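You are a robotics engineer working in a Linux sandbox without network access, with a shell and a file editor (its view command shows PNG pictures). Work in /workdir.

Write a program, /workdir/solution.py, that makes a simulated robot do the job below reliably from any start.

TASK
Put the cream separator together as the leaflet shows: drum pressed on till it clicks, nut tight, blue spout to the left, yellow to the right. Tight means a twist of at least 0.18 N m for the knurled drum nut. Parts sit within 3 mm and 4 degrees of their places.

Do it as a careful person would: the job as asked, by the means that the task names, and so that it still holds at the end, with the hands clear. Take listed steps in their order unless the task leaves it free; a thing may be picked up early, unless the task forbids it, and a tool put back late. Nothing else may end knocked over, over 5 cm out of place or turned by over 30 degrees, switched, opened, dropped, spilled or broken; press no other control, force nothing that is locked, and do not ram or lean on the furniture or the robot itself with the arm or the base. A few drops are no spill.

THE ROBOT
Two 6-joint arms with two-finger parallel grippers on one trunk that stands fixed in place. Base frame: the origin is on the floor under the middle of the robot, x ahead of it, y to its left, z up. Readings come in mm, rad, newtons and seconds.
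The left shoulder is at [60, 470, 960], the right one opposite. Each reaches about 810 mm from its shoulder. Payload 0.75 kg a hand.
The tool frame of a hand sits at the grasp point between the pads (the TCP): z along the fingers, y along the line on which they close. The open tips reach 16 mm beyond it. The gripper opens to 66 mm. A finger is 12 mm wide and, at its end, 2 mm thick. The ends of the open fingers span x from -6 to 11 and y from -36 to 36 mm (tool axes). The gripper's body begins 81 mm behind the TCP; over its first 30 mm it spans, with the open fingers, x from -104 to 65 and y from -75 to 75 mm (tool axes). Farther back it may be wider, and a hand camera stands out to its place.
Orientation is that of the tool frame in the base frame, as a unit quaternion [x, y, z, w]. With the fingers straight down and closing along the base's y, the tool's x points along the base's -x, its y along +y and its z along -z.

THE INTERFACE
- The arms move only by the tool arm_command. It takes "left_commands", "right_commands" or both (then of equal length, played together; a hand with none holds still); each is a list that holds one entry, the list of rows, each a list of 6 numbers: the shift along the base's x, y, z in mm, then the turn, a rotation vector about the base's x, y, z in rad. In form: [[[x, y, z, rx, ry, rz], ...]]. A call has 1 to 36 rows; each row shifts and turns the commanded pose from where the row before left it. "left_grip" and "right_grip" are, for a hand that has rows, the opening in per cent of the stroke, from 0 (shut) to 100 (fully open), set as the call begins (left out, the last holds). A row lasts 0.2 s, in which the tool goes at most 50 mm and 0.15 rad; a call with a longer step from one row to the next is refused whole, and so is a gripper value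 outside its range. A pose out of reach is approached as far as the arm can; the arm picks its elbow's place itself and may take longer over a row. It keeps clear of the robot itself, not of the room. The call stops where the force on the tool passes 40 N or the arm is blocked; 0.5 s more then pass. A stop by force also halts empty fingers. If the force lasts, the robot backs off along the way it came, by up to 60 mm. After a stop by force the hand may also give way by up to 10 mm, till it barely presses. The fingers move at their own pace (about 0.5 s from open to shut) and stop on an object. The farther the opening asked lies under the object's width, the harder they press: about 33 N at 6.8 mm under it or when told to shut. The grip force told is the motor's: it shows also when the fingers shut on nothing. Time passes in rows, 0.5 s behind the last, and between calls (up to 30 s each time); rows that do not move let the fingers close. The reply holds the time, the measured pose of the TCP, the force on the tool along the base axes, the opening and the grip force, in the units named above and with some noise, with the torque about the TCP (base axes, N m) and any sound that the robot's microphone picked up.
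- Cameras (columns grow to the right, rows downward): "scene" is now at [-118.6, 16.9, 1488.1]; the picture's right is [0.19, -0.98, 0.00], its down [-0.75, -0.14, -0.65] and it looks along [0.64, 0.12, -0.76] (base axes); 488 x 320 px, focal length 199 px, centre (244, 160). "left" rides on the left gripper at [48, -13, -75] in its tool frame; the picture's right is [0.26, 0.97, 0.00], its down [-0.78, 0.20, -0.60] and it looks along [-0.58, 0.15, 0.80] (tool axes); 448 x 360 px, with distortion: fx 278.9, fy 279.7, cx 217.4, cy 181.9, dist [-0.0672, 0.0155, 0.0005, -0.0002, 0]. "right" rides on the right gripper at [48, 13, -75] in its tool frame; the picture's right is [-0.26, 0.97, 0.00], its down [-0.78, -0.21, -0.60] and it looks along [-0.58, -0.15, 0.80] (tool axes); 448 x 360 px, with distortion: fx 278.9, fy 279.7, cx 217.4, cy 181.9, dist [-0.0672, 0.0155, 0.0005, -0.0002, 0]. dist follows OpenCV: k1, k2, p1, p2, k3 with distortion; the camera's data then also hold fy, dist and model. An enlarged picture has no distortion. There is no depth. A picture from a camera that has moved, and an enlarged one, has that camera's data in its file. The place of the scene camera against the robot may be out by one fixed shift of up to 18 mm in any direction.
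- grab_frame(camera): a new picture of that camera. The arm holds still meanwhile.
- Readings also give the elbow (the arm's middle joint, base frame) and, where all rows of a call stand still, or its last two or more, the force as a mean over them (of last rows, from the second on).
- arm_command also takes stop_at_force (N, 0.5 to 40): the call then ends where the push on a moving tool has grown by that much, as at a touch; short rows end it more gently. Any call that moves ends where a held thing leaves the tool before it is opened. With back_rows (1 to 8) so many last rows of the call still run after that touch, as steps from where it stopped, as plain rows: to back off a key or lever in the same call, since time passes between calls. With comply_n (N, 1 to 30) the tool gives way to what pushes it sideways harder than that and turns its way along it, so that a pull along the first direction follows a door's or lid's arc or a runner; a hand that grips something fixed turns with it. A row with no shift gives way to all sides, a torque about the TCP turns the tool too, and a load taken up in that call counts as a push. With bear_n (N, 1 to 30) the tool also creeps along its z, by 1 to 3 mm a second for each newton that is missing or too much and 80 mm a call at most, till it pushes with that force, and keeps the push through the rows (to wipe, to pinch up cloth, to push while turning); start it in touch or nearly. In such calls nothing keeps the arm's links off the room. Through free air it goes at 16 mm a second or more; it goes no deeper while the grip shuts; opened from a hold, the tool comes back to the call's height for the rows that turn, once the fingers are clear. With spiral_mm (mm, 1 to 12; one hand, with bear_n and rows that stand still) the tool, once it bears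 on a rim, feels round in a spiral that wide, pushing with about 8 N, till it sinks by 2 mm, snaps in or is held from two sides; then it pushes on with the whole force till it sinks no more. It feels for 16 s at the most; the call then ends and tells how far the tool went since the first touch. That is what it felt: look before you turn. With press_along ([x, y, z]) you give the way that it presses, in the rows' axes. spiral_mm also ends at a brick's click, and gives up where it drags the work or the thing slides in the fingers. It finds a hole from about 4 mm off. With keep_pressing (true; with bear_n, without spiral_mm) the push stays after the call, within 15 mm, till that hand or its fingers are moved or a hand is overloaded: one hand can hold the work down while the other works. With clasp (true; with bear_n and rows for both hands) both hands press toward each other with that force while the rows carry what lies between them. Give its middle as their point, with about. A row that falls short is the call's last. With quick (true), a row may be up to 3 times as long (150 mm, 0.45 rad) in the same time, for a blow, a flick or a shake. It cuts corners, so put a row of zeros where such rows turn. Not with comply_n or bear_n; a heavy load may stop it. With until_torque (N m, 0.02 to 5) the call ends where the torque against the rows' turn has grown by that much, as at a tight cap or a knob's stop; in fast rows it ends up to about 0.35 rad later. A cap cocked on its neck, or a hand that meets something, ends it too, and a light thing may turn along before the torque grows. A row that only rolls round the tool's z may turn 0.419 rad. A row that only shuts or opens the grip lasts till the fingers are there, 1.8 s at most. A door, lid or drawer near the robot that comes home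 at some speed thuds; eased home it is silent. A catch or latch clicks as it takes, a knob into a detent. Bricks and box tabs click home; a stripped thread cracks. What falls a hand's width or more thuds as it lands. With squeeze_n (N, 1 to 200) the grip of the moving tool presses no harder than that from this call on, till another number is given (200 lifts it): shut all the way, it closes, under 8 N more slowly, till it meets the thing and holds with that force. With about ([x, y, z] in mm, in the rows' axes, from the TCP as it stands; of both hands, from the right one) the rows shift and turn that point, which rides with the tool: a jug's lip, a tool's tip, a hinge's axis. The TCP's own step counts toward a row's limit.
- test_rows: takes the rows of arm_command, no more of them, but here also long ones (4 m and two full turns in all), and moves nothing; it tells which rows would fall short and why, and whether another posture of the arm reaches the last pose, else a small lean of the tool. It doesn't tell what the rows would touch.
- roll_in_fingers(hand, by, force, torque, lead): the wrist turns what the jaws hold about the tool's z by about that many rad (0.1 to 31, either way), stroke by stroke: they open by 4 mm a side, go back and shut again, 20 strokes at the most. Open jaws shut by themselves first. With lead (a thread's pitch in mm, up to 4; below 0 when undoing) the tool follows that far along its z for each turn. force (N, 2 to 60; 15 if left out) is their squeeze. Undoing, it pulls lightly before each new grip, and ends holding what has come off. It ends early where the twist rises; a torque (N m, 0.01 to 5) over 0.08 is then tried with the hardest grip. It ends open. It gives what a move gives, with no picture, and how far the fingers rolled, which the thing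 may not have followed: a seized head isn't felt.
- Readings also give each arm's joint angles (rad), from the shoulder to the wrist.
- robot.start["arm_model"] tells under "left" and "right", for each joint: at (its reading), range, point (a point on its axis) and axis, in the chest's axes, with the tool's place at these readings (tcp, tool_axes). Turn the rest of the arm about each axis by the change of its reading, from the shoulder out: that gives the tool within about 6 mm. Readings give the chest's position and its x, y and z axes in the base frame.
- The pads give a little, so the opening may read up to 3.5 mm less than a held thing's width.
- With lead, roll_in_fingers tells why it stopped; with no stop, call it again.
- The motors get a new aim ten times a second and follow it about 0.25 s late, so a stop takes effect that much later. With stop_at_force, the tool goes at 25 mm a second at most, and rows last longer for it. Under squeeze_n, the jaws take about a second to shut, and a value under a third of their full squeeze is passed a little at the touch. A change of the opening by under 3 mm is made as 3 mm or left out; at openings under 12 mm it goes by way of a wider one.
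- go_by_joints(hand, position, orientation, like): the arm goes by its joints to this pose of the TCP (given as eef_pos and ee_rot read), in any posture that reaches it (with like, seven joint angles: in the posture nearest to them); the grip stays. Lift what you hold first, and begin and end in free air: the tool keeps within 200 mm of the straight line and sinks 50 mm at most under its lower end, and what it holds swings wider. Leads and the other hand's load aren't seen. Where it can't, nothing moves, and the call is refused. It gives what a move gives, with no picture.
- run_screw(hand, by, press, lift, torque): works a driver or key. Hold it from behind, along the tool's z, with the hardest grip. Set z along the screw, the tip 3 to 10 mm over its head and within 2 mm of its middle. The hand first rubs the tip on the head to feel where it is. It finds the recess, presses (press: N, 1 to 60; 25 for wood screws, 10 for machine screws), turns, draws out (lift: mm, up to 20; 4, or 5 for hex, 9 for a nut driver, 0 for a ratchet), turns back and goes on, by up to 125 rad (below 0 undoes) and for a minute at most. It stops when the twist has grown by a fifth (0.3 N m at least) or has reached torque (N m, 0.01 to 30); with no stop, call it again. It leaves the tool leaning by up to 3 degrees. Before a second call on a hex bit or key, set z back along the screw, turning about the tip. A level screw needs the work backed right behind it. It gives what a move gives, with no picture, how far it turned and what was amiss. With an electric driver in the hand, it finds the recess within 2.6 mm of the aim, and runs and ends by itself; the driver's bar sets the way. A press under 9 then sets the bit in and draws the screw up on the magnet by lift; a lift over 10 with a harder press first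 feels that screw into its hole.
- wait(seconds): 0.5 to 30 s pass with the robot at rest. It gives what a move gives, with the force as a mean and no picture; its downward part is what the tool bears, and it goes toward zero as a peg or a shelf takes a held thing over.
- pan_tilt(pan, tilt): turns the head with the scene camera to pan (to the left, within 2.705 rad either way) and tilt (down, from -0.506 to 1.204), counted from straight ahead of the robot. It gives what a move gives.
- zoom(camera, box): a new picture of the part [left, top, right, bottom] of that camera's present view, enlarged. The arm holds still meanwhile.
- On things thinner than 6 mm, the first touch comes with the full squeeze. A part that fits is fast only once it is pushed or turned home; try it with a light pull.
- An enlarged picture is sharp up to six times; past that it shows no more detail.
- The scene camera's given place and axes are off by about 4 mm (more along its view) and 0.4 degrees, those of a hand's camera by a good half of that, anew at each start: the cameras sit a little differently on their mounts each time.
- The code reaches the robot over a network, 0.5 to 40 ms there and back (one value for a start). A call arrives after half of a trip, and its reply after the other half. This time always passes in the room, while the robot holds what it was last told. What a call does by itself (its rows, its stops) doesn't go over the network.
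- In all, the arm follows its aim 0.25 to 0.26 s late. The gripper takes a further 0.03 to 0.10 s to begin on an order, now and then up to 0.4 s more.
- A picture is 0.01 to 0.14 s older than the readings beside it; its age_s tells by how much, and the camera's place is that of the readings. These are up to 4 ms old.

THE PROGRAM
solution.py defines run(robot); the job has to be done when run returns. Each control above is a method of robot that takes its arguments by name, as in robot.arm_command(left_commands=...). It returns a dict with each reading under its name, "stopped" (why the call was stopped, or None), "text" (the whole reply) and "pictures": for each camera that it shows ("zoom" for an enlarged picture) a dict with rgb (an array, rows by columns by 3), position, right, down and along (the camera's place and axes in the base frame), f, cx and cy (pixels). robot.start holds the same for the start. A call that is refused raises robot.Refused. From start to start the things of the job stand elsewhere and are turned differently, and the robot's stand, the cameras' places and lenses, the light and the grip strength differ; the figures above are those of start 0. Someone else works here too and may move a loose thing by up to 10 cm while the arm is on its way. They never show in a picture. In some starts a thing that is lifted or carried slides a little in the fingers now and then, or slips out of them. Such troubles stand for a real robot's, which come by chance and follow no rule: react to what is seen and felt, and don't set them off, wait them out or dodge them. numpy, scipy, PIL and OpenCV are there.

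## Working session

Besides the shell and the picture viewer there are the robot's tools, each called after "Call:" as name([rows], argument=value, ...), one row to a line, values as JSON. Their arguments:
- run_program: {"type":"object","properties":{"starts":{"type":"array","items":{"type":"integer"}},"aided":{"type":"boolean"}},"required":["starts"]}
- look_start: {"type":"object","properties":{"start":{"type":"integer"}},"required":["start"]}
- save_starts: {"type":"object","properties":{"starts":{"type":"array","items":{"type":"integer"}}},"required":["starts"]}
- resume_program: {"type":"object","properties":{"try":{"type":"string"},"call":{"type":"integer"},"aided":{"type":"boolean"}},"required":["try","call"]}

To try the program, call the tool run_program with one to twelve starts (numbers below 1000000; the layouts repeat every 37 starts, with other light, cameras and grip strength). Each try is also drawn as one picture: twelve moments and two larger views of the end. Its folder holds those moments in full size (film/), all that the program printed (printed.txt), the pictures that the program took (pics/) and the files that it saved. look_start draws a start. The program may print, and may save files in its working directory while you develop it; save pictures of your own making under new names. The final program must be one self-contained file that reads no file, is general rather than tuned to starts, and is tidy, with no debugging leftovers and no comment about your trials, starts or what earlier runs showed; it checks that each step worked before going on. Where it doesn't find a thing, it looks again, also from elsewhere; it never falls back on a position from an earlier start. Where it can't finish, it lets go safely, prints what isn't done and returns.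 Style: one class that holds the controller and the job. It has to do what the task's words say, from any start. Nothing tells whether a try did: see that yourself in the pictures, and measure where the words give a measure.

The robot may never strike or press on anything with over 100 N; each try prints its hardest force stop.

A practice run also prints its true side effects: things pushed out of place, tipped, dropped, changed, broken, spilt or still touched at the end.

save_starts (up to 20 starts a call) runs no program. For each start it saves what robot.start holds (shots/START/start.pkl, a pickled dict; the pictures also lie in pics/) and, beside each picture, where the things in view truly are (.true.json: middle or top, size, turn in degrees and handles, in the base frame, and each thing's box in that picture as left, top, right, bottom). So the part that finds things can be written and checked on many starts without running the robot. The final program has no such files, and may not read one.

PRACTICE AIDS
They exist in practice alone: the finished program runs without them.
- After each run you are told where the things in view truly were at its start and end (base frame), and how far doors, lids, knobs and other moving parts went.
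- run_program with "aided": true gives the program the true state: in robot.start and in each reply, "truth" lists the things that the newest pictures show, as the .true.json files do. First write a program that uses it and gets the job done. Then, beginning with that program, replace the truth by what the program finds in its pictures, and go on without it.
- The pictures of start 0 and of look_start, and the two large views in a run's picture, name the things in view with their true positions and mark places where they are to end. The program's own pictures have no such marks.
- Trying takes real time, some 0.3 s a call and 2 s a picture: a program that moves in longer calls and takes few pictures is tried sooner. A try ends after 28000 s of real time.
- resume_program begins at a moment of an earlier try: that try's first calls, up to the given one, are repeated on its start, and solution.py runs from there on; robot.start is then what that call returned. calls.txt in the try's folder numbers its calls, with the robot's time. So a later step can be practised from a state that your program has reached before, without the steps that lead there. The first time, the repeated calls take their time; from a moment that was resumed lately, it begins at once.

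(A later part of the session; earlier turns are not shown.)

```bash
cd /workdir; sed -n 1,250p src/k_job.py
```

```text
    # ------------------------------------------------------------ handling parts

    def tool_for(self, name, pose):
        """The tool pose that brings a held part to a pose."""
        return pose @ inv(self.pose(name)) @ self.tool(self.held[name])

    def misfit(self, name, pose):
        """How far a part is from a pose: sideways and upward in mm, leaning and turned in degrees."""
        between = inv(pose) @ self.pose(name)
        turn = abs(yaw(between)) if name in SPOUTS else 0
        return np.array([norm(between[:2, 3]), abs(between[2, 3]), np.degrees(lean(between)), np.degrees(turn)])

    def holds(self, move):
        return max(move.kind.width - 4.5, 0.9) < self.now[move.hand + "_gripper_width"] < move.kind.width + 3

    def way_out(self, move, tool):
        part = moved(self.pose(move.name), DENSE[move.name]) if move.name in self.anchor else np.zeros((1, 3))
        return self.way_in(move.hand, tool, move.kind, self.terrain(without=move.name), part)

    def withdraw(self, move):
        """Draws the open hand back from a part."""
        tool = self.tool(move.hand)
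        ways = [self.way_out(move, tool)] + [frame(35 * unit(upward * UP - tool[:3, 2])) @ tool
                                             for upward in (100, 3, 0.6, 0)]
        if not any(way is not None and self.slide(move.hand, way) for way in ways):
            self.park(move.hand)

    def approach(self, move):
        """Brings the open hand to the planned grip, by sight; fails if the part isn't where it was."""
        name, hand = move.name, move.hand
        self.park(OTHER[hand])
        outside = self.way_out(move, move.start @ move.tool)
        if outside is None or not self.travel(hand, self.solve(hand, outside), move.kind.opening):
            return False
        outside = inv(move.start) @ outside
        for share in (0.65, 1.0):
            if not self.look(name, [hand], RESTING, NUDGED, MISJUDGED):
                self.forget(name)
                return False
            if self.misfit(name, move.start)[0] > 9:
                return False
            self.slide(hand, self.pose(name) @ outside @ twist(share * untwist(inv(outside) @ move.tool)))
        self.look(name, [hand], RESTING)
        return self.settle(hand, self.pose(name) @ move.tool)

    def take(self, move):
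        """Grips a part; tells whether the hand holds it."""
        name, hand = move.name, move.hand
        self.handled.add(name)
        for _ in range(2):
            if self.grip(hand, 0, squeeze_n=SQUEEZES.get(name, FIRM_GRIP)) < move.kind.width + 3:
                break
        if not self.holds(move):
            return False
        self.assume(name, self.tool(hand) @ inv(move.hold), GRIPPED, hand)
        move.start = self.pose(name)
        if move.kind.wall:
            self.loosen_turn(name, move.hold[:3, 3], 0.04)
        return True

    def sidestep(self, move):
        """The shortest level shift that takes a gripped part out from under a spout or the bowl, if it is there."""
        def roofed(shift, margin):
            return any((heights[map_cells(points + shift + margin * way)] > points[:, 2] + 25).any() for way in ways)

        hand, tool, ways = move.hand, self.tool(move.hand), TURNS[::2, :3, 0]
        points = np.vstack([moved(move.start, SPARSE[move.name]), moved(tool, self.hand_points(hand, move.kind.width))])
        heights = self.terrain(hand, move.name).narrow
        if not roofed(0, 1):
            return None
        others = cKDTree(np.vstack([moved(self.pose(name), DENSE[name]) for name in self.anchor
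                                    if name not in (move.name, "board")]))
        for distance, way in itertools.product(range(10, 110, 10), ways):
            stops = [points + share * distance * way + 3 * UP for share in (0.25, 0.5, 0.75, 1)]
            if not roofed(distance * way, 7) and self.line(hand, tool, frame(distance * way) @ tool) and all(
                    others.query(stop)[0].min() > 4 and (stop[:, 2] > self.ground(stop)).all() for stop in stops):
                return frame(distance * way)
        return None

    def lift(self, move):
        """Lifts a gripped part clear; tells whether it came along."""
        aside = self.sidestep(move)
        if aside is not None:
            tool, move.start = raised(self.tool(move.hand), 3), aside @ move.start
            self.settle(move.hand, tool, 2.0, 1.5)
            self.settle(move.hand, aside @ tool, 2.0, 2.5)
        rise = self.hover_height(move.name, move.start, self.terrain(without=move.name))
        self.slide(move.hand, raised(self.tool(move.hand), rise))
        return self.holds(move) and self.look(move.name, [move.hand], HELD, SLIPPED, SLID)

    def sight(self, move, *spreads):
        """Measures a part near its goal; on the separator, together with the parts that are on already."""
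        more = self.stack_pictures(["scene", OTHER[move.hand]]) if move.final else []
        return self.look(move.name, ["scene", *SIDE] if move.watched else ["scene", move.hand], *spreads,
                         around=moved(move.goal, SPARSE[move.name]), more=more)

    def check(self, move):
        """Measures a held part against its goal; tells whether the hand still has it."""
        return self.holds(move) and self.sight(move, HELD, SLIPPED, SLID)

    def target(self, move):
        """The goal of a move, which on the separator follows what was last seen of that."""
        if move.final:
            move.goal[:2, 3] = self.seat(move.name)[:2, 3]
        return move.goal

    def align(self, move, height, near):
        """Brings the held part to within some mm of the line over its goal, by sight."""
        for _ in range(4):
            tool = self.tool_for(move.name, raised(self.target(move), height))
            if move.name == "stopper" and self.line(move.hand, self.tool(move.hand), tool) is None:
                move.goal = turned_like(move.goal, self.pose(move.name))        # it has swivelled in the grip
            self.settle(move.hand, self.tool_for(move.name, raised(move.goal, height)), near, 2.5)
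            if not self.check(move):
                return False
            misfit = self.misfit(move.name, raised(self.target(move), height)) / (near + 0.3, 4, 1.8, 1.5)
            if misfit.max() < 1:
                break
        return misfit.max() < 2.5

    def bring(self, move):
        """Carries a held part to just over its goal."""
        name, hand = move.name, move.hand
        rise = self.hover_height(name, move.goal, self.terrain(without=name))
        for _ in range(2):
            if self.travel(hand, self.solve(hand, self.tool_for(name, raised(move.goal, rise)))):
                break
            if not self.holds(move):
                return False
        else:
            return False
        if move.watched:
            self.watch(OTHER[hand], name)
        if not move.final:
            return self.align(move, rise, 4.0)
        if name == "stopper":
            self.look("bowl", ["scene", *SIDE], RESTING, NUDGED)
        return rise < GATES[name] + 13 or self.align(move, rise, 2.0)

    def gap(self, move):
        """How far a held part is over its goal."""
        return self.pose(move.name)[2, 3] - move.goal[2, 3]

    def lower(self, move):
        """Lowers a held part gently on to its goal; tells whether it got there, or into its tight fit."""
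        loose = move.name in (*WIDE, "float")
        for push in (2, 6) if loose else (4, 9):
            self.slide(move.hand, self.tool_for(move.name, self.target(move)), 5.0, push=push, learn=False)
            if not self.check(move):
                return False
            if self.gap(move) < (TIGHT_FITS.get(move.name, 2.0) if move.final and not loose else 3.2):
                return True
        return False

    def press(self, move):
        """Pushes a held part into its tight fit, harder and harder, until it clicks or is seen to be home."""
        name, hand, offset = move.name, move.hand, np.zeros(3)
        for push in range(12, 62, 6):
            before, tool = self.gap(move), self.tool_for(name, self.target(move))
            self.slide(hand, frame(offset) @ tool, push=push, learn=False)
            offset[:2] += 0.7 * (tool - self.tool(hand))[:2, 3]
            hardest = self.now["stopped"] or self.now[hand + "_contact_force"][2] > 34
            if name == "drum":
                home = self.clicks > 0
            else:
                home = self.check(move) and self.gap(move) < 2.0 and (hardest or self.gap(move) > before - 0.8)
            if home or hardest or not self.holds(move):
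                break
        return home

    def off_axis(self, name):
        return (self.pose(name) - self.pose("motor"))[:2, 3]

    def nested_under(self, name):
        """The parts that a seated one draws along, once their play is used up."""
        return [] if name == "float" else [lower for lower in WIDE if SEATS[lower] < SEATS[name] and lower in self.seated]

    def shift(self, move, place):
        """Moves a held part sideways in its seat."""
        pose = raised(move.goal, self.gap(move) / 2)
        pose[:2, 3] = place
        self.settle(move.hand, self.tool_for(move.name, pose), 0.7, 2.5)

    def finish(self, move):
        """Presses a lowered part home if it fits tightly, takes the push off and centres it and those under it."""
        home = move.name not in TIGHT_FITS or self.press(move)
        self.slide(move.hand, self.tool_for(move.name, raised(move.goal, self.gap(move))), learn=False)
        for lower in self.nested_under(move.name):
            for limit in (2.3, 1.5, 1.5, 1.5, 1.5):
                if norm(self.off_axis(lower)) < limit or not self.holds(move):
                    break
                self.shift(move, self.pose(move.name)[:2, 3] - self.off_axis(lower))
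                self.check(move)
        self.shift(move, self.target(move)[:2, 3])
        return home

    def insert(self, move):
        """Fits a held part into its seat, lifting it and aiming anew if it jams."""
        self.clicks = 0
        for attempt in range(3):
            if attempt:
                self.slide(move.hand, raised(self.tool(move.hand), 8))
            if not self.align(move, GATES[move.name] + 5, 0.8):
                break
            if self.lower(move):
                return self.finish(move)
            if not self.holds(move):
                break
        return False

    def entered(self, name):
        """Whether a part stands in its seat or is on the way down into it."""
        limits = (4, TIGHT_FITS[name] + 3, 5) if name in TIGHT_FITS else (4, *FIT[1:3])
        return self.covered(name) or (self.misfit(name, self.rest(name))[:3] < limits).all()

    def sits(self, name, leeway):
        """Whether a part stands well in its seat, with the stack within a leeway of the motor's axis."""
        return ((self.misfit(name, self.rest(name)) < FIT).all() and norm(self.off_axis(name)) < leeway
                and all(norm(self.off_axis(lower)) < max(leeway, 2.6) for lower in self.nested_under(name)))

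    def put_back(self, move):
        """Returns a held part to where it was taken."""
        name, hand = move.name, move.hand
        move.goal, move.final = move.start, False
        rise = self.hover_height(name, move.goal, self.terrain(without=name))
        for tool in (self.tool_for(name, move.goal), move.goal @ move.hold):
            if self.holds(move) and self.travel(hand, self.solve(hand, raised(tool, rise))):
                self.slide(hand, tool, 5.0, push=3, learn=False)
                self.slide(hand, self.tool(hand), learn=False)
                return

    def release(self, move):
        """Lets go of whatever the hand grips, and draws it back."""
        name, hand, opening = move.name, move.hand, move.kind.opening
        if name in self.held and self.holds(move):
            self.assume(name, self.pose(name), RELEASED)
            self.loosen_turn(name, np.zeros(3), 0.0 if name in ROUND else 0.02)
        else:
            self.forget(name)
        for _ in range(3):
            if self.grip(hand, opening, squeeze_n=FIRM_GRIP) > opening - 4:
                break
            self.grip(hand, 0, squeeze_n=SQUEEZES.get(name, FIRM_GRIP))     # the fingertips are caught under a rim
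            self.settle(hand, raised(self.tool(hand), 3.5), 2.0, 1.0)
        self.withdraw(move)

    def transfer(self, move):
        """Carries out a planned move; whether or not that works, the hand ends empty."""
        name = move.name
        if not self.approach(move):
```

```bash
cd /workdir; sed -n 251,490p src/k_job.py; cat dev.py full.py ev.sh
```

```text
            return False
        self.move = move
        if move.final and self.entered(name):
            if name not in SPOUTS:
                move.goal = turned_like(move.goal, move.start)
            self.watch(OTHER[move.hand], name)
            done = self.take(move) and self.check(move) and self.finish(move)
        elif self.take(move):
            done = self.lift(move) and self.bring(move) and (self.insert(move) if move.final else self.lower(move))
        else:
            done = move.final = False
        if not done and name in self.held and self.holds(move) and not self.entered(name):
            self.put_back(move)
        self.release(move)
        self.move = None
        return self.follow_up(move) and done

    def follow_up(self, move):
        """Measures a part that has left the hand; one that got lost may have fallen on the separator."""
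        if move.name in self.anchor and self.sight(move, RESTING, NUDGED):
            return True
        if move.final:
            self.assume(move.name, self.rest(move.name), RELEASED)
            if self.sight(move, RESTING, NUDGED, DROPPED) > WELL_MATCHED:
                return True
        self.forget(move.name)
        return False

    def put_on(self, name):
        """Sets a part on the separator, by way of the board if it has to be taken anew."""
        limit, failures, leeway = DIRECT, 0, OFF_AXIS.get(name, 2.0)
        for _ in range(10):
            self.take_stock()
            move = self.plan(name, limit, whim=2.0 * failures) if name in self.anchor else None
            if move is None and name in self.anchor and self.sits(name, 3.0):
                return self.count_as_seated(name)
            if move is None and self.search_for(name, self.overview()):
                move = self.plan(name, limit)
            if move is None:
                raise Stuck(f"no hand can bring the {name} to its place" if name in self.anchor
                            else f"the {name} was not found")
            if not self.transfer(move):
                failures += 1
            elif not move.final:
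                limit = move.cost + 5
            elif self.sits(name, leeway):
                return self.count_as_seated(name)
            else:
                leeway += 0.4
        raise Stuck(f"the {name} could not be seated")

    def free_stopper(self):
        """Moves the stopper aside if the finished stack would bar the way to it."""
        self.take_stock()
        if "stopper" in self.anchor:
            stack = [moved(self.seat(name), DENSE[name]) for name in list(SEATS)[len(self.seated):-1]]
            late = self.plan("stopper", DIRECT, stack, stack)
            if late is None or late.cost > DIRECT + 6:
                early = self.plan("stopper", 0, (), stack)
                if early and (late is None or early.cost + 6 < late.cost):
                    self.transfer(early)

    # ------------------------------------------------------------ the nut

    def rim_holds(self, hand):
        """Tool poses, in the motor's axes, that lay the open fingers on its rim; the best come first."""
        motor, terrain, found = self.pose("motor"), self.terrain(hand, without="motor"), []
        points = self.hand_points(hand, STROKE)
        for swing, tilt in itertools.product(np.radians(np.arange(-10, 61, 10)), np.radians(np.arange(40, 66, 5))):
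            tool = (about(2, bearing(hand, motor) - SIDE[hand] * swing) @ frame(RIM_PLACE) @ tool_pointing(0, tilt)
                    @ frame(-FINGER_UNDERSIDE))
            low, high = (self.solve(hand, raised(motor @ tool, rise)) for rise in (0, 30))
            if max(strain(low), strain(high)) < np.inf and self.clearance(hand, low, points, terrain.narrow) > 4:
                found.append((strain(low) - 2.5 * swing + 8 * (tilt - 0.95) ** 2, tool))
        return [tool for _, tool in sorted(found, key=lambda entry: entry[0])]

    def hold_down(self, hand):
        """Presses the motor on to the board, so that it doesn't turn with the nut; tells whether that worked."""
        for tool in self.rim_holds(hand)[:4]:
            if self.travel(hand, self.solve(hand, raised(self.pose("motor") @ tool, 30)), STROKE):
                self.look("motor", [hand], CREPT)
                self.settle(hand, raised(self.pose("motor") @ tool, 12), 1.2, 2.5)
                for push in (HOLD_DOWN / 3, HOLD_DOWN):
                    self.slide(hand, self.pose("motor") @ tool, 5.0, push=push, learn=False)
                return True
        return False

    def widest_stroke(self, hands):
        """The hand, the grip and the headings, clockwise, that turn the nut farthest in one go."""
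        seat, found = self.seat("nut"), []
        terrains = {hand: self.terrain(hand, without="nut") for hand in hands}
        for hand, kind in itertools.product(hands, grips_of("nut")[4:10]):
            points, terrain = self.hand_points(hand, kind.opening)[::3], terrains[hand]
            headings = bearing(hand, seat) + np.radians(np.arange(90, -91, -5))
            low, high = (self.solve(hand, frame(seat[:3, 3] + rise * UP) @ about(2, headings) @ kind.tools[0])
                         for rise in (0, 12))
            good = [max(strain(a), strain(b)) < 4.5 and self.clearance(hand, a, points, terrain.narrow) > 0
                    for a, b in zip(low, high)]
            runs = [[i for i, _ in run] for fine, run in itertools.groupby(enumerate(good), lambda e: e[1]) if fine]
            found += [Record(name="nut", hand=hand, kind=kind, headings=headings[run]) for run in runs if len(run) > 6]
        return max(found, key=lambda stroke: len(stroke.headings) - stroke.kind.cost, default=None)

    def arc(self, stroke, rise=1.5):
        """Joint angles that take a hand round the nut."""
        place = frame(self.pose("nut")[:3, 3] + rise * UP)
        return self.solve(stroke.hand, place @ about(2, stroke.headings) @ stroke.kind.tools[0])

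    def go_round(self, stroke, index):
        """Takes the open hand round the nut to one of the stroke's headings."""
        arc = self.arc(stroke)
        here = np.argmin(norm(arc - self.q[stroke.hand], axis=1))
        self.drive(stroke.hand, arc[np.linspace(here, index, abs(index - here) + 1).round().astype(int)])

    def sight_nut(self, hand):
        """Measures the nut and the drum under it; tells whether they were seen."""
        self.loosen("motor", CREPT)
        return any(self.look("nut", cameras, SCREWED, around=moved(self.pose("cover"), SPARSE["cover"]))
                   for cameras in ([hand], ["scene", *SIDE]))

    def thread_left(self):
        return self.pose("nut")[2, 3] - self.seat("nut")[2, 3]

    def turn_nut(self, stroke, marks, squeeze, push):
        """Grips the nut and turns it from one heading on to others; gives the most twist felt at them, or None."""
        hand, felt = stroke.hand, []
        self.go_round(stroke, marks[0])
        if not self.sight_nut(hand):
            return None
        self.settle(hand, self.links(hand, self.arc(stroke)[marks[0]])[5], 1.2, 1.8)
        self.grip(hand, 0, squeeze_n=squeeze)
        for first, last in zip(marks, marks[1:]):
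            if not (self.holds(stroke)
                    and self.drive(hand, self.arc(stroke, 0.0)[first + 1:last + 1], push=push, learn=False)):
                felt = None
                break
            felt.append(self.now[hand + "_moment"][2])
        self.grip(hand, stroke.kind.opening)
        return felt and max(felt)

    def screw_down(self, stroke):
        """Runs the nut down with a light grip and, near its seat, tries a firm one; tells whether it is tight."""
        last, frictions = len(stroke.headings) - 1, []
        marks = range(max(last // 2 - 3, 0), min(last // 2 + 3, last) + 1, 2)
        for index in marks:
            self.go_round(stroke, index)
            frictions.append(self.now[stroke.hand + "_moment"][2])
        descent = PITCH * np.ptp(stroke.headings) / (2 * PI)
        for _ in range(int((1.3 * self.thread_left() + 2) / descent)):
            if self.turn_nut(stroke, (0, last), LIGHT_GRIP, 0) is None:
                break
            if self.thread_left() < 2.6 and all(
                    (self.turn_nut(stroke, marks, FIRM_GRIP, 2) or 0) - max(frictions[1:]) > TIGHT for _ in range(2)):
                return True
        return False

    def tighten(self):
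        """Screws the nut tight with one hand while the other holds the motor down."""
        for _ in range(10):
            self.park_both()
            self.take_stock()
            self.look("nut", ["scene"], (0, 0, 2, 0, 0, 0))
            stroke, tight = self.widest_stroke(SIDE), False
            if stroke and self.hold_down(OTHER[stroke.hand]):
                stroke = self.widest_stroke([stroke.hand])
            if stroke is None:
                raise Stuck("no hand can turn the nut")
            hand, middle = stroke.hand, len(stroke.headings) // 2
            outside = self.way_out(stroke, self.links(hand, self.arc(stroke)[middle])[5])
            if outside is not None and self.travel(hand, self.solve(hand, outside), stroke.kind.opening):
                if self.sight_nut(hand) and self.slide(hand, self.links(hand, self.arc(stroke)[middle])[5]):
                    tight = self.screw_down(stroke)
                    self.go_round(stroke, middle)
                self.withdraw(stroke)
            if tight:
                self.park_both()
                return self.take_stock()
        raise Stuck("the nut could not be made tight")

    # ------------------------------------------------------------ the whole job

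    def inspect(self, leeway):
        """Measures the outside of the stack from all sides; gives the parts that aren't well in their places."""
        for hand, name in zip(SIDE, SPOUTS):
            self.watch(hand, name)
        more = self.stack_pictures(["scene", *SIDE])
        seen = {name: self.look(name, ["scene", *SIDE], RESTING, NUDGED, more=more) for name in (*WIDE, "stopper")}
        return [name for name in seen if not (seen[name] and self.sits(name, leeway))]

    def readjust(self, name, whim):
        """Takes a part of the finished stack and moves it back, with those that ride on it."""
        move = self.plan(name, np.inf, whim=whim)
        if move:
            riders = {rider: inv(self.pose(name)) @ self.pose(rider) for rider in STACK[STACK.index(name):]}
            self.transfer(move)
            pose = self.pose(name) if name in self.anchor else move.start
            for rider, relative in riders.items():
                self.count_as_seated(rider, pose @ relative)

    def put_right(self):
        """Moves back what has shifted or turned in the finished stack, from the bottom up."""
        for attempt in range(7):
            faulty = self.inspect(2.0 + 0.12 * attempt)
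            if not faulty or attempt == 6:
                break
            self.readjust("bowl" if faulty[0] == "chamber" else faulty[0], attempt / 2)
        for name in faulty:
            if (self.misfit(name, self.seat(name)) > (3, 3, 4, 4)).any() or norm(self.off_axis(name)) > 3:
                raise Stuck(f"the {name} has shifted from its place")

    def run(self):
        try:
            self.survey()
            for name in SEATS:
                if name in ("drum", "blue spout"):
                    self.free_stopper()
                self.put_on(name)
                if name == "nut":
                    self.tighten()
                    heading = self.motor_heading()
                    self.facing = heading - np.clip(heading / 2, -0.03, 0.03)
            self.put_right()
            print("The separator is put together.")
        except (Stuck, self.robot.Refused) as trouble:
            print(f"Not done: {trouble}. Still loose: {', '.join(n for n in SEATS if n not in self.seated) or 'none'}.")
            if self.move:
                if self.move.name in self.held:
                    self.put_back(self.move)
                self.release(self.move)
        self.park_both()


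def run(robot):
    Assembler(robot).run()
"""dev wrapper: logging, overlays, checkpoints"""
import sys,os,time,pickle,traceback; sys.path.insert(0,'/workdir')
import numpy as np,cv2
from PIL import Image
import sep
from sep import *
np.set_printoptions(precision=2,suppress=True,linewidth=220)
NAMES={'separator motor':'motor','separator drum':'drum','dividing cone':'cone','drum cover':'cover','knurled drum nut':'nut','skim milk spout':'blue spout','cream spout':'yellow spout','float chamber':'chamber','milk float':'float','separator bowl':'bowl','milk stopper':'stopper','dairy board':'board'}
LOG=open('log.txt','w') if os.path.basename(os.getcwd())!='workdir' else sys.stdout
def log(*a): print(*a,file=LOG,flush=True)
class Spy:
    def __init__(s,robot,n=0): s.r=robot; s.n=n; s.start=robot.start; s.Refused=robot.Refused; s.truth={}; s.rec=[]; s.note(robot.start)
    def note(s,r):
        for t in r.get('truth') or []:
            if t['name'] in NAMES: s.truth[NAMES[t['name']]]=t
    def __getattr__(s,k):
        f=getattr(s.r,k)
        def g(**kw):
            s.n+=1; t=time.time(); r=f(**kw); s.note(r); r['real']=time.time()-t
            s.rec.append((s.n,k,kw,{a:b for a,b in r.items() if a not in('pictures','truth','arm_model')}))
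            extra=[l for l in r['text'].split('\n') if not l.startswith(('t:','left_','right_','chest','head')) and 'joints allow' not in l and not l.startswith('stops so far')] if k not in('zoom','grab_frame') else []
            if r.get('stopped') or extra: log(f'   !{s.n} {k}',r.get('stopped'),' | '.join(extra)[:300])
            return r
        return g
def ov(a,pic,views):
    im=pic.rgb.copy(); sc=1 if im.shape[1]>600 else 2
    im=cv2.resize(im,None,fx=sc,fy=sc,interpolation=cv2.INTER_CUBIC)
    for v in views:
        if v.pic is pic:
            for p in (a.traced(v,a.state)[0]+.5)*sc-.5: cv2.circle(im,tuple(np.round(p*16).astype(int)),14,(0,255,0) if v.quality>MATCHED else (255,0,0),-1,cv2.LINE_AA,4)
    return im
def fmt(u): return '[%.1f %.1f %.1f|%.1f %.1f %.1f]'%(*u[:3],*np.degrees(u[3:]))
class Dev(Assembler):
    quiet=0; shots=0
    def rel(s,n):
        P=s.pose(n); M=s.pose('motor'); a=P[:3,2]
        return '(%.1f %.1f %.1f tilt %.1f %.1f%s)'%(*(P-M)[:3,3],np.degrees(np.arcsin(a[0])),np.degrees(np.arcsin(a[1])),'' if n in ROUND else ' yaw %.1f'%np.degrees(np.arctan2(P[1,0],P[0,0])))
    def err(s,n):
        T=s.robot.truth
        if n not in T or 'motor' not in T: return ''
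        L=SKINS[n]; c=moved(s.pose(n),(L.max(0)+L.min(0))/2); o=np.array([*T['motor']['centre'][:2],758])-s.pose('motor')[:3,3]
        return 'err%s tt%s'%((c+o-T[n]['centre']).round(1),T[n]['tilt'])
    def match(s,pics,name):
        pre=pickle.dumps(s.pack()); s._v=[]; q=super().match(pics,name); n=s.robot.n; tag=f'{n:04d}'
        while os.path.exists(f'ov/{tag}.pkl'): tag+='b'
        os.makedirs('ov',exist_ok=True); pickle.dump((pre,[{**{k:getattr(p,k) for k in('camera','given','rgb','bend','focal','centre')}} for p in pics],name),open(f'ov/{tag}.pkl','wb'))
        for p in pics: Image.fromarray(ov(s,p,s._v)).save(f'ov/{tag}_{p.camera}.jpg',quality=88)
        log(f' {tag} match {name} q'+'/'.join('%.2f'%x for x in q),' '.join(p.camera[0].upper()+':'+','.join(f'{v.name[:3]}{v.quality*100:.0f}'+(f'/{len(v.points)}' if v.name==name else '') for v in s._v if v.pic is p and (v.name==name or v.quality<.5)) for p in pics),s.rel(name) if name in s.anchor else '',s.err(name) if name in s.anchor else '')
        return q
    def fit(s,pics,names):
        s._v=super().fit(pics,names); return s._v
    def find(s,name,*a,**k):
        t=time.time(); e=super().find(name,*a,**k); log(f' {s.robot.n} find {name} {e:.1f} {time.time()-t:.0f}s',s.rel(name) if e and 'motor' in s.anchor else '',s.err(name) if e and 'motor' in s.anchor else ''); return e
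    def drive(s,hand,path,*a,**k):
        r=super().drive(hand,path,*a,**k); want=s.links(hand,path[-1])[5]; T=s.tool(hand)
        log(f'  {s.robot.n} drive {hand[0]} {len(path)}{"" if r else " FAILED"} miss',fmt(np.r_[(T-want)[:3,3],untwist(T@inv(want))[3:]]),'F',np.round(s.now[hand+'_contact_force']).astype(int),'w%.1f'%s.now[hand+'_gripper_width'],k or ''); return r
    def grip(s,hand,opening,**k):
        w=super().grip(hand,opening,**k); log(f'  {s.robot.n} grip {hand[0]} {opening:.0f} -> {w} f{s.now[hand+"_grasp_force"]}'); return w
    def route(s,*a,**k):
        t=time.time(); r=super().route(*a,**k)
        if r is None or time.time()-t>2: log('  route',a[0],r is not None,'%.1fs'%(time.time()-t))
        return r
    def plan(s,name,*a,**k):
        t=time.time(); m=super().plan(name,*a,**k)
        if m is None: log('PLAN',name,None)
        else:
            T=s.pose(name)@m.tool if name in s.anchor else m.tool; G=m.goal@m.hold; f=lambda T:np.degrees(np.arccos(-T[2,2]))
            log(f'PLAN {name} {m.hand} w{m.kind.width:.0f} tilt {f(T):.0f}->{f(G):.0f} final {m.final} cost {m.cost:.1f} {time.time()-t:.1f}s')
        return m
    def transfer(s,m):
        s.checkpoint(m.name[:3]+str(s.robot.n)); r=super().transfer(m); log('TRANSFER',m.name,r,s.misfit(m.name,s.rest(m.name)) if m.name in s.anchor and m.final else ''); tr(s,m.name); return r
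    def motor_heading(s):
        r=super().motor_heading(); log('HEADING %.1f'%np.degrees(r)); tr(s,'nut'); return r
    def turn_nut(s,st,*a):
        r=super().turn_nut(st,*a); T=s.robot.truth
        o=OTHER[st.hand]; log('STROKE',a,r,'h%.1f'%(s.pose('nut')-s.pose('motor'))[2,3],*([f"rel {(T['nut']['yaw']-T['motor']['yaw'])%360:.0f} z{T['nut']['centre'][2]:.0f} motor {T['motor']['centre'][:2]} {T['motor']['yaw']:.0f}"] if 'nut' in T and 'motor' in T else []),'helper',np.round(s.now[o+'_contact_force']).astype(int),(s.tool(o)-s.pose('motor'))[:3,3].round(1)); return r
    def inspect(s,l):
        r=super().inspect(l); log('INSPECT',r); est(s); return r
    def put_right(s): s.checkpoint('right'); return super().put_right()
    def tighten(s): s.checkpoint('tighten'); return super().tighten()
    def astray(s,p):
        r=super().astray(p)
        if r: log(f' {s.robot.n} ASTRAY',r,[(v.name[:3],round(v.quality,2),len(v.points)) for v in s._v if v.name in r]); os.makedirs('ov',exist_ok=True); Image.fromarray(ov(s,p,s._v)).save(f'ov/{s.robot.n:04d}_astray.jpg',quality=85)
        return r
    def pack(s): return {k:v for k,v in vars(s).items() if k not in('robot','_v','plain')}
    def checkpoint(s,tag):
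        s.read(s.robot.wait(seconds=0.5)); log(f'CHECKPOINT {tag} call {s.robot.n}')
        pickle.dump((s.pack(),s.plain,s.robot.n,s.robot.truth),open(f'ck_{tag}.pkl','wb'))
def _wrap(k):
    def f(s,*a,**kw):
        r=getattr(Assembler,k)(s,*a,**kw)
        if not r or k in('press',): log(f' {s.robot.n} {k.upper()}',r)
        return r
    setattr(Dev,k,f)
for k in('hold_down','approach','take','lift','finish','bring','align','lower','press','insert','put_back','search_for','watch','travel','settle'): _wrap(k)
def start(robot,cls=Dev,resume=None):
    if resume is None: return cls(Spy(robot))
    d,plain,n,truth=pickle.load(open(resume,'rb')); a=cls.__new__(cls); vars(a).update(d); a.plain=plain; a.robot=Spy(robot,n); a.robot.truth={**truth,**a.robot.truth}; a.read(robot.start); return a
def guarded(a,f):
    t=time.time()
    try: f(a)
    except Exception: log(traceback.format_exc()); print('CRASH',traceback.format_exc()[-400:])
    pickle.dump(a.robot.rec,open('rec.pkl','wb')); R=a.robot.rec; T=[e[3]['t'] for e in R if 't' in e[3]] or [0]; log('END calls',a.robot.n,'real %.0fs sim %.0fs cpu %.0fs'%(time.time()-t,T[-1]-T[0],time.process_time()),{k:(sum(e[1]==k for e in R),round(sum(e[3]['real'] for e in R if e[1]==k))) for k in {e[1] for e in R}})
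def tr(a,n):
    T=a.robot.truth
    if n not in T or 'motor' not in T: return
    M=np.array([*T['motor']['centre'][:2],758]); t=T[n]; L=SKINS[n]
    P=frame(t['centre'],(0,0,np.radians(t['yaw'])))@frame(-(L.max(0)+L.min(0))/2)
    log('TRUE',n,(P[:3,3]-M).round(1),'yaw',t['yaw'],'tilt',t['tilt'],'foot',np.array(t['foot_top_z'])-758,'motor',T['motor']['centre'],T['motor']['yaw'])

def est(a):
    ns=[n for n in STACK if n in a.seated]; T=a.robot.truth
    log('EST',*[f"{n[:3]}{a.off_axis(n).round(1)}"+('' if n in ROUND else '%.1f'%np.degrees(np.arctan2(*a.pose(n)[1::-1,0]))) for n in ns])
    if 'motor' in T: log('TRU',*[f"{n[:3]}{np.subtract(T[n]['centre'],T['motor']['centre'])[:2]-(0,{'blue spout':40,'yellow spout':-33}.get(n,0))}{T[n]['yaw']:.0f}/{T[n]['centre'][2]:.0f}" for n in ns if n in T],'motor',T['motor']['centre'][:2],T['motor']['yaw'])
import sys; sys.path.insert(0,'/workdir')
from dev import *
def run(robot): guarded(start(robot),lambda a:a.run())
#!/bin/bash
# events of a run folder
grep -v -E "^  [0-9]+ (drive . [0-9]+ miss|grip)|^ [0-9]+b* match|CHECKPOINT|^STROKE|^TRUE|find .*err|None stops so far" /workdir/runs/$1/log.txt | cut -c1-${2:-150}
```

```bash
cd /workdir; cat t25.py; cat t30.py; cat ed.py; ./ev.sh 043_start83 | tail -40; ls runs/043_start83/ov | tail -30
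```

```text
import sys,pickle; sys.path.insert(0,'/workdir')
from dev import *
def load(f):
    pre,pics,name=pickle.load(open(f,'rb')); d=pickle.loads(pre); a=Assembler.__new__(Assembler); vars(a).update(d); return a
if __name__=='__main__':
    a=load('runs/041_start66/ov/0813.pkl'); print(list(a.anchor), a.seated, a.pose('motor')[:3,3], a.pose('board')[:3,3])
    P=a.pose('stopper'); print(P, moved(P,np.array([[0,0,0],[0,0,96],[22,0,96],[-22,0,96]])))
    a.q={h:PARKED[h] for h in SIDE}
    t=a.terrain(without='stopper'); st=a.terminal('stopper',P,0,t,True); kinds=grips_of('stopper')
    print(np.isfinite(st.costs).sum((1,2)))
    idx=np.argsort(st.costs.ravel())[:400]; n=0
    for i in idx:
        h,k,tn=np.unravel_index(i,st.costs.shape)
        if not np.isfinite(st.costs[h,k,tn]): break
        hand=list(SIDE)[h]; tool=st.tools[k,tn]; there=moved(tool,a.hand_points(hand,kinds[k].opening)); c=there[:,2]-t.narrow[map_cells(there)]
        ok=a.way_in(hand,tool,kinds[k],t,moved(P,DENSE['stopper'])) is not None
        if n<25 or ok: print(hand,'%.1f'%st.costs[h,k,tn],'w',kinds[k].width,'tilt %.0f'%np.degrees(np.arccos(-tool[2,2])),'clear %.1f'%c.min(),there[c.argmin()].round(),ok)
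        n+=1
from t25 import *
import glob,re,collections
D=collections.defaultdict(list)
for f in sorted(glob.glob('runs/04[013]_*/log.txt')):
    L=open(f).read().split('\n'); d=os.path.dirname(f)
    for i,l in enumerate(L):
        if re.match(r'  (\d+) grip ([lr]) 0 ->',l):
            ms=[]
            for k in range(i+1,min(i+40,len(L))):
                if re.match(r'  (\d+) grip ([lr]) (?!66)',L[k]) : break
                m2=re.match(r' (\d+) match (\D+?) q',L[k])
                if m2: ms.append(m2)
            if len(ms)<3 or ms[0][2] not in WIDE: continue
            b=load(f'{d}/ov/{ms[2][1]}.pkl'); name=ms[0][2]; mv=b.move
            if mv is None or name not in b.held or not mv.kind.wall: continue
            H=inv(b.pose(name))@b.tool(mv.hand)   # tool in the part, measured
            P=mv.hold
            # part in planned part frame
            X=P@inv(H); t=P[:3,0].copy(); t[2]=0
            tilt=np.degrees(np.arccos(-P[2,2])); fw=unit(np.r_[np.cross(P[:3,1],UP)[:2],0]); 
            if fw@(P[:3,2]-P[:3,0])<0: fw=-fw
            rad=unit(np.r_[P[:2,3]-(P[:2,3]@fw[:2])*fw[:2],0])
            c=moved(X,np.array([0,0,P[2,3]*0+ (83 if name=='bowl' else 30)]))
            D[name,round(tilt)].append((c@fw,c@rad,c[2]-(83 if name=='bowl' else 30),np.degrees(X[:3,2]@fw),np.degrees(X[:3,2]@rad)))
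for k in sorted(D): v=np.array(D[k]); print(k,len(v),v.mean(0).round(1),v.std(0).round(1))
import glob
def sub(a,b,fn=None):
    hits=[f for f in ([fn] if fn else sorted(glob.glob('/workdir/src/*.py'))) if a in open(f).read()]
    assert len(hits)==1,(hits,a[:80]); s=open(hits[0]).read(); assert s.count(a)==1,(s.count(a),a[:80]); open(hits[0],'w').write(s.replace(a,b))
PLAN cone right w22 tilt 24->30 final True cost 1.1 0.1s
TRANSFER cone True [0.29 0.26 0.01 0.  ]
PLAN cover left w35 tilt 38->38 final True cost 1.2 0.0s
   !167 arm_command stopped in row 8 (left hand): the held thing left the tool; the commanded pose is now the measured one stopped in row 8 (left hand
  167 drive l 15 FAILED miss [-45.8 -60.7 -26.9|0.1 0.8 -3.3] F [-6  9 -2] w0.0 
 167 TRAVEL False
 167 BRING False
TRANSFER cover False 
 180 ASTRAY ['cover', 'nut'] [('nut', np.float64(0.22), 38)]
 187 ASTRAY ['cover', 'nut'] [('nut', np.float64(0.24), 38)]
 187 find cover 0.0 3s  
 187 find nut 0.0 0s  
 190 find cover 0.0 2s  
 194 find cover 0.0 2s  
 197 find cover 0.0 2s  
 200 find cover 0.0 2s  
 203 find cover 0.0 2s  
 206 find cover 0.0 2s  
 209 find cover 0.0 2s  
 212 find cover 0.0 2s  
 213 SEARCH_FOR False
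 215 find nut 0.0 0s  
 218 find nut 0.0 0s  
 221 find nut 0.0 0s  
 224 find nut 0.0 0s  
 227 find nut 0.0 0s  
 230 find nut 0.0 0s  
 233 find nut 0.0 0s  
 236 find nut 0.0 0s  
 237 SEARCH_FOR False
 245 find cover 0.0 2s  
 248 find cover 0.0 2s  
 251 find cover 0.0 2s  
 254 find cover 0.0 2s  
 257 find cover 0.0 2s  
 260 find cover 0.0 2s  
 263 find cover 0.0 2s  
 266 find cover 0.0 2s  
 267 SEARCH_FOR False
END calls 267 real 579s sim 428s cpu 78s {'pan_tilt': (1, 1), 'grab_frame': (32, 22), 'arm_command': (122, 344), 'wait': (3, 2), 'zoom': (109, 55)}
0218.pkl
0218_right.jpg
0221.pkl
0221_left.jpg
0224.pkl
0224_right.jpg
0227.pkl
0227_left.jpg
0230.pkl
0230_right.jpg
0233.pkl
0233_left.jpg
0236.pkl
0236_right.jpg
0245.pkl
0245_left.jpg
0248.pkl
0248_right.jpg
0251.pkl
0251_left.jpg
0254.pkl
0254_right.jpg
0257.pkl
0257_left.jpg
0260.pkl
0260_right.jpg
0263.pkl
0263_left.jpg
0266.pkl
0266_right.jpg
```

View /workdir/runs/043_start83/ov/0187_astray.jpg

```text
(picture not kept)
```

```bash
cd /workdir; ls runs/043_start83 | head -30; ls runs/043_start83/pics | sed -n 60,130p | tr '\n' ' '; tail -30 runs/043_start83/printed.txt | cut -c1-300; sed -n 175,200p runs/043_start83/calls.txt | cut -c1-160
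```

```text
calls.txt
ck_con102.pkl
ck_cov153.pkl
ck_dru36.pkl
film
film.png
log.txt
ov
pics
printed.txt
rec.pkl
solution.py
049_zoom.png 051_zoom.json 051_zoom.png 060_zoom.json 060_zoom.png 067_zoom.json 067_zoom.png 068_zoom.json 068_zoom.png 069_zoom.json 069_zoom.png 070_zoom.json 070_zoom.png 071_zoom.json 071_zoom.png 079_zoom.json 079_zoom.png 080_zoom.json 080_zoom.png 081_zoom.json 081_zoom.png 082_zoom.json 082_zoom.png 083_zoom.json 083_zoom.png 087_zoom.json 087_zoom.png 088_zoom.json 088_zoom.png 089_zoom.json 089_zoom.png 090_zoom.json 090_zoom.png 091_zoom.json 091_zoom.png 093_zoom.json 093_zoom.png 094_zoom.json 094_zoom.png 095_zoom.json 095_zoom.png 096_zoom.json 096_zoom.png 097_zoom.json 097_zoom.png 105_zoom.json 105_zoom.png 106_zoom.json 106_zoom.png 107_zoom.json 107_zoom.png 108_zoom.json 108_zoom.png 109_zoom.json 109_zoom.png 110_zoom.json 110_zoom.png 111_zoom.json 111_zoom.png 112_zoom.json 112_zoom.png 113_zoom.json 113_zoom.png 114_zoom.json 114_zoom.png 115_zoom.json 115_zoom.png 122_zoom.json 122_zoom.png 124_zoom.json 124_zoom.png Not done: the cover was not found. Still loose: cover, nut, blue spout, yellow spout, chamber, float, bowl, stopper.
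175 175.7 s zoom
176 175.8 s zoom
177 175.8 s zoom
178 175.8 s zoom
179 175.8 s zoom
180 175.8 s zoom
181 182.2 s arm_command
182 182.2 s zoom
183 182.2 s zoom
184 182.2 s zoom
185 182.3 s zoom
186 182.3 s zoom
187 182.3 s zoom
188 186.9 s arm_command
189 191.8 s arm_command
190 191.8 s grab_frame
191 198.7 s arm_command
192 200.3 s arm_command
193 204.8 s arm_command
194 204.8 s grab_frame
195 211.2 s arm_command
196 214.3 s arm_command
197 214.4 s grab_frame
198 219.8 s arm_command
199 224.9 s arm_command
200 224.9 s grab_frame
```

```bash
cd /workdir; ls runs/043_start83/pics | grep png | tail -45 | tr '\n' ' '; cat runs/043_start83/pics/$(ls runs/043_start83/pics | grep json | tail -1); cat t29.py | head -40
```

```text
194_zoom.png 195_zoom.png 196_zoom.png 197_zoom.png 198_zoom.png 199_zoom.png 200_zoom.png 201_zoom.png 202_zoom.png 204_zoom.png 205_zoom.png 206_zoom.png 207_zoom.png 208_zoom.png 209_zoom.png 213_left.png 218_right.png 222_left.png 226_right.png 230_left.png 233_right.png 237_left.png 241_right.png 244_left.png 248_right.png 251_left.png 255_right.png 259_left.png 262_right.png 266_left.png 269_right.png 271_zoom.png 272_zoom.png 273_zoom.png 274_zoom.png 275_zoom.png 276_zoom.png 279_left.png 282_right.png 286_left.png 289_right.png 293_left.png 296_right.png 299_left.png 303_right.png {"position": [198.7, -167.3, 1071.6], "right": [-0.5823, 0.8127, 0.0232], "down": [0.687, 0.4765, 0.5486], "along": [0.4347, 0.3354, -0.8358], "f": 278.9, "cx": 217.4, "cy": 181.9, "fy": 279.7, "dist": [-0.0672, 0.0155, 0.0005, -0.0002, 0], "model": "radial", "age_s": 0.017}from t25 import *
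a=load('runs/041_start65/ov/0918.pkl'); self=load('runs/041_start65/ov/0911.pkl')
k=[k for k in grips_of('stopper') if k.width==44][0]
move=Record(name='stopper',hand='left',start=self.pose('stopper'),kind=k)
hand, tool, part = move.hand, self.tool(move.hand), moved(move.start, SPARSE[move.name])
print(inv(move.start)@tool)
others = np.vstack([moved(self.pose(name), DENSE[name]) for name in self.anchor if name not in (move.name, "board")])
around, above = cKDTree(others), cKDTree(others[others[:, 2] > part[:, 2].max() + 3, :2])
points, heights = self.hand_points(hand, move.kind.width), self.terrain(hand, move.name).narrow
print(self.clearance(hand,self.q[hand],points,heights))
for distance, way in itertools.product((20,30,40), TURNS[::2, :3, 0]):
    stops = [part + share * distance * way + 3 * UP for share in (0.25, 0.5, 0.75, 1)]
    path = self.line(hand, tool, frame(distance * way + 3 * UP) @ tool)
    print(distance,way[:2],above.query(stops[-1][:, :2])[0].min().round(1),min(around.query(stop)[0].min() for stop in stops).round(1),path is not None and min(self.clearance(hand, q, points, heights) for q in path).round(1))
```

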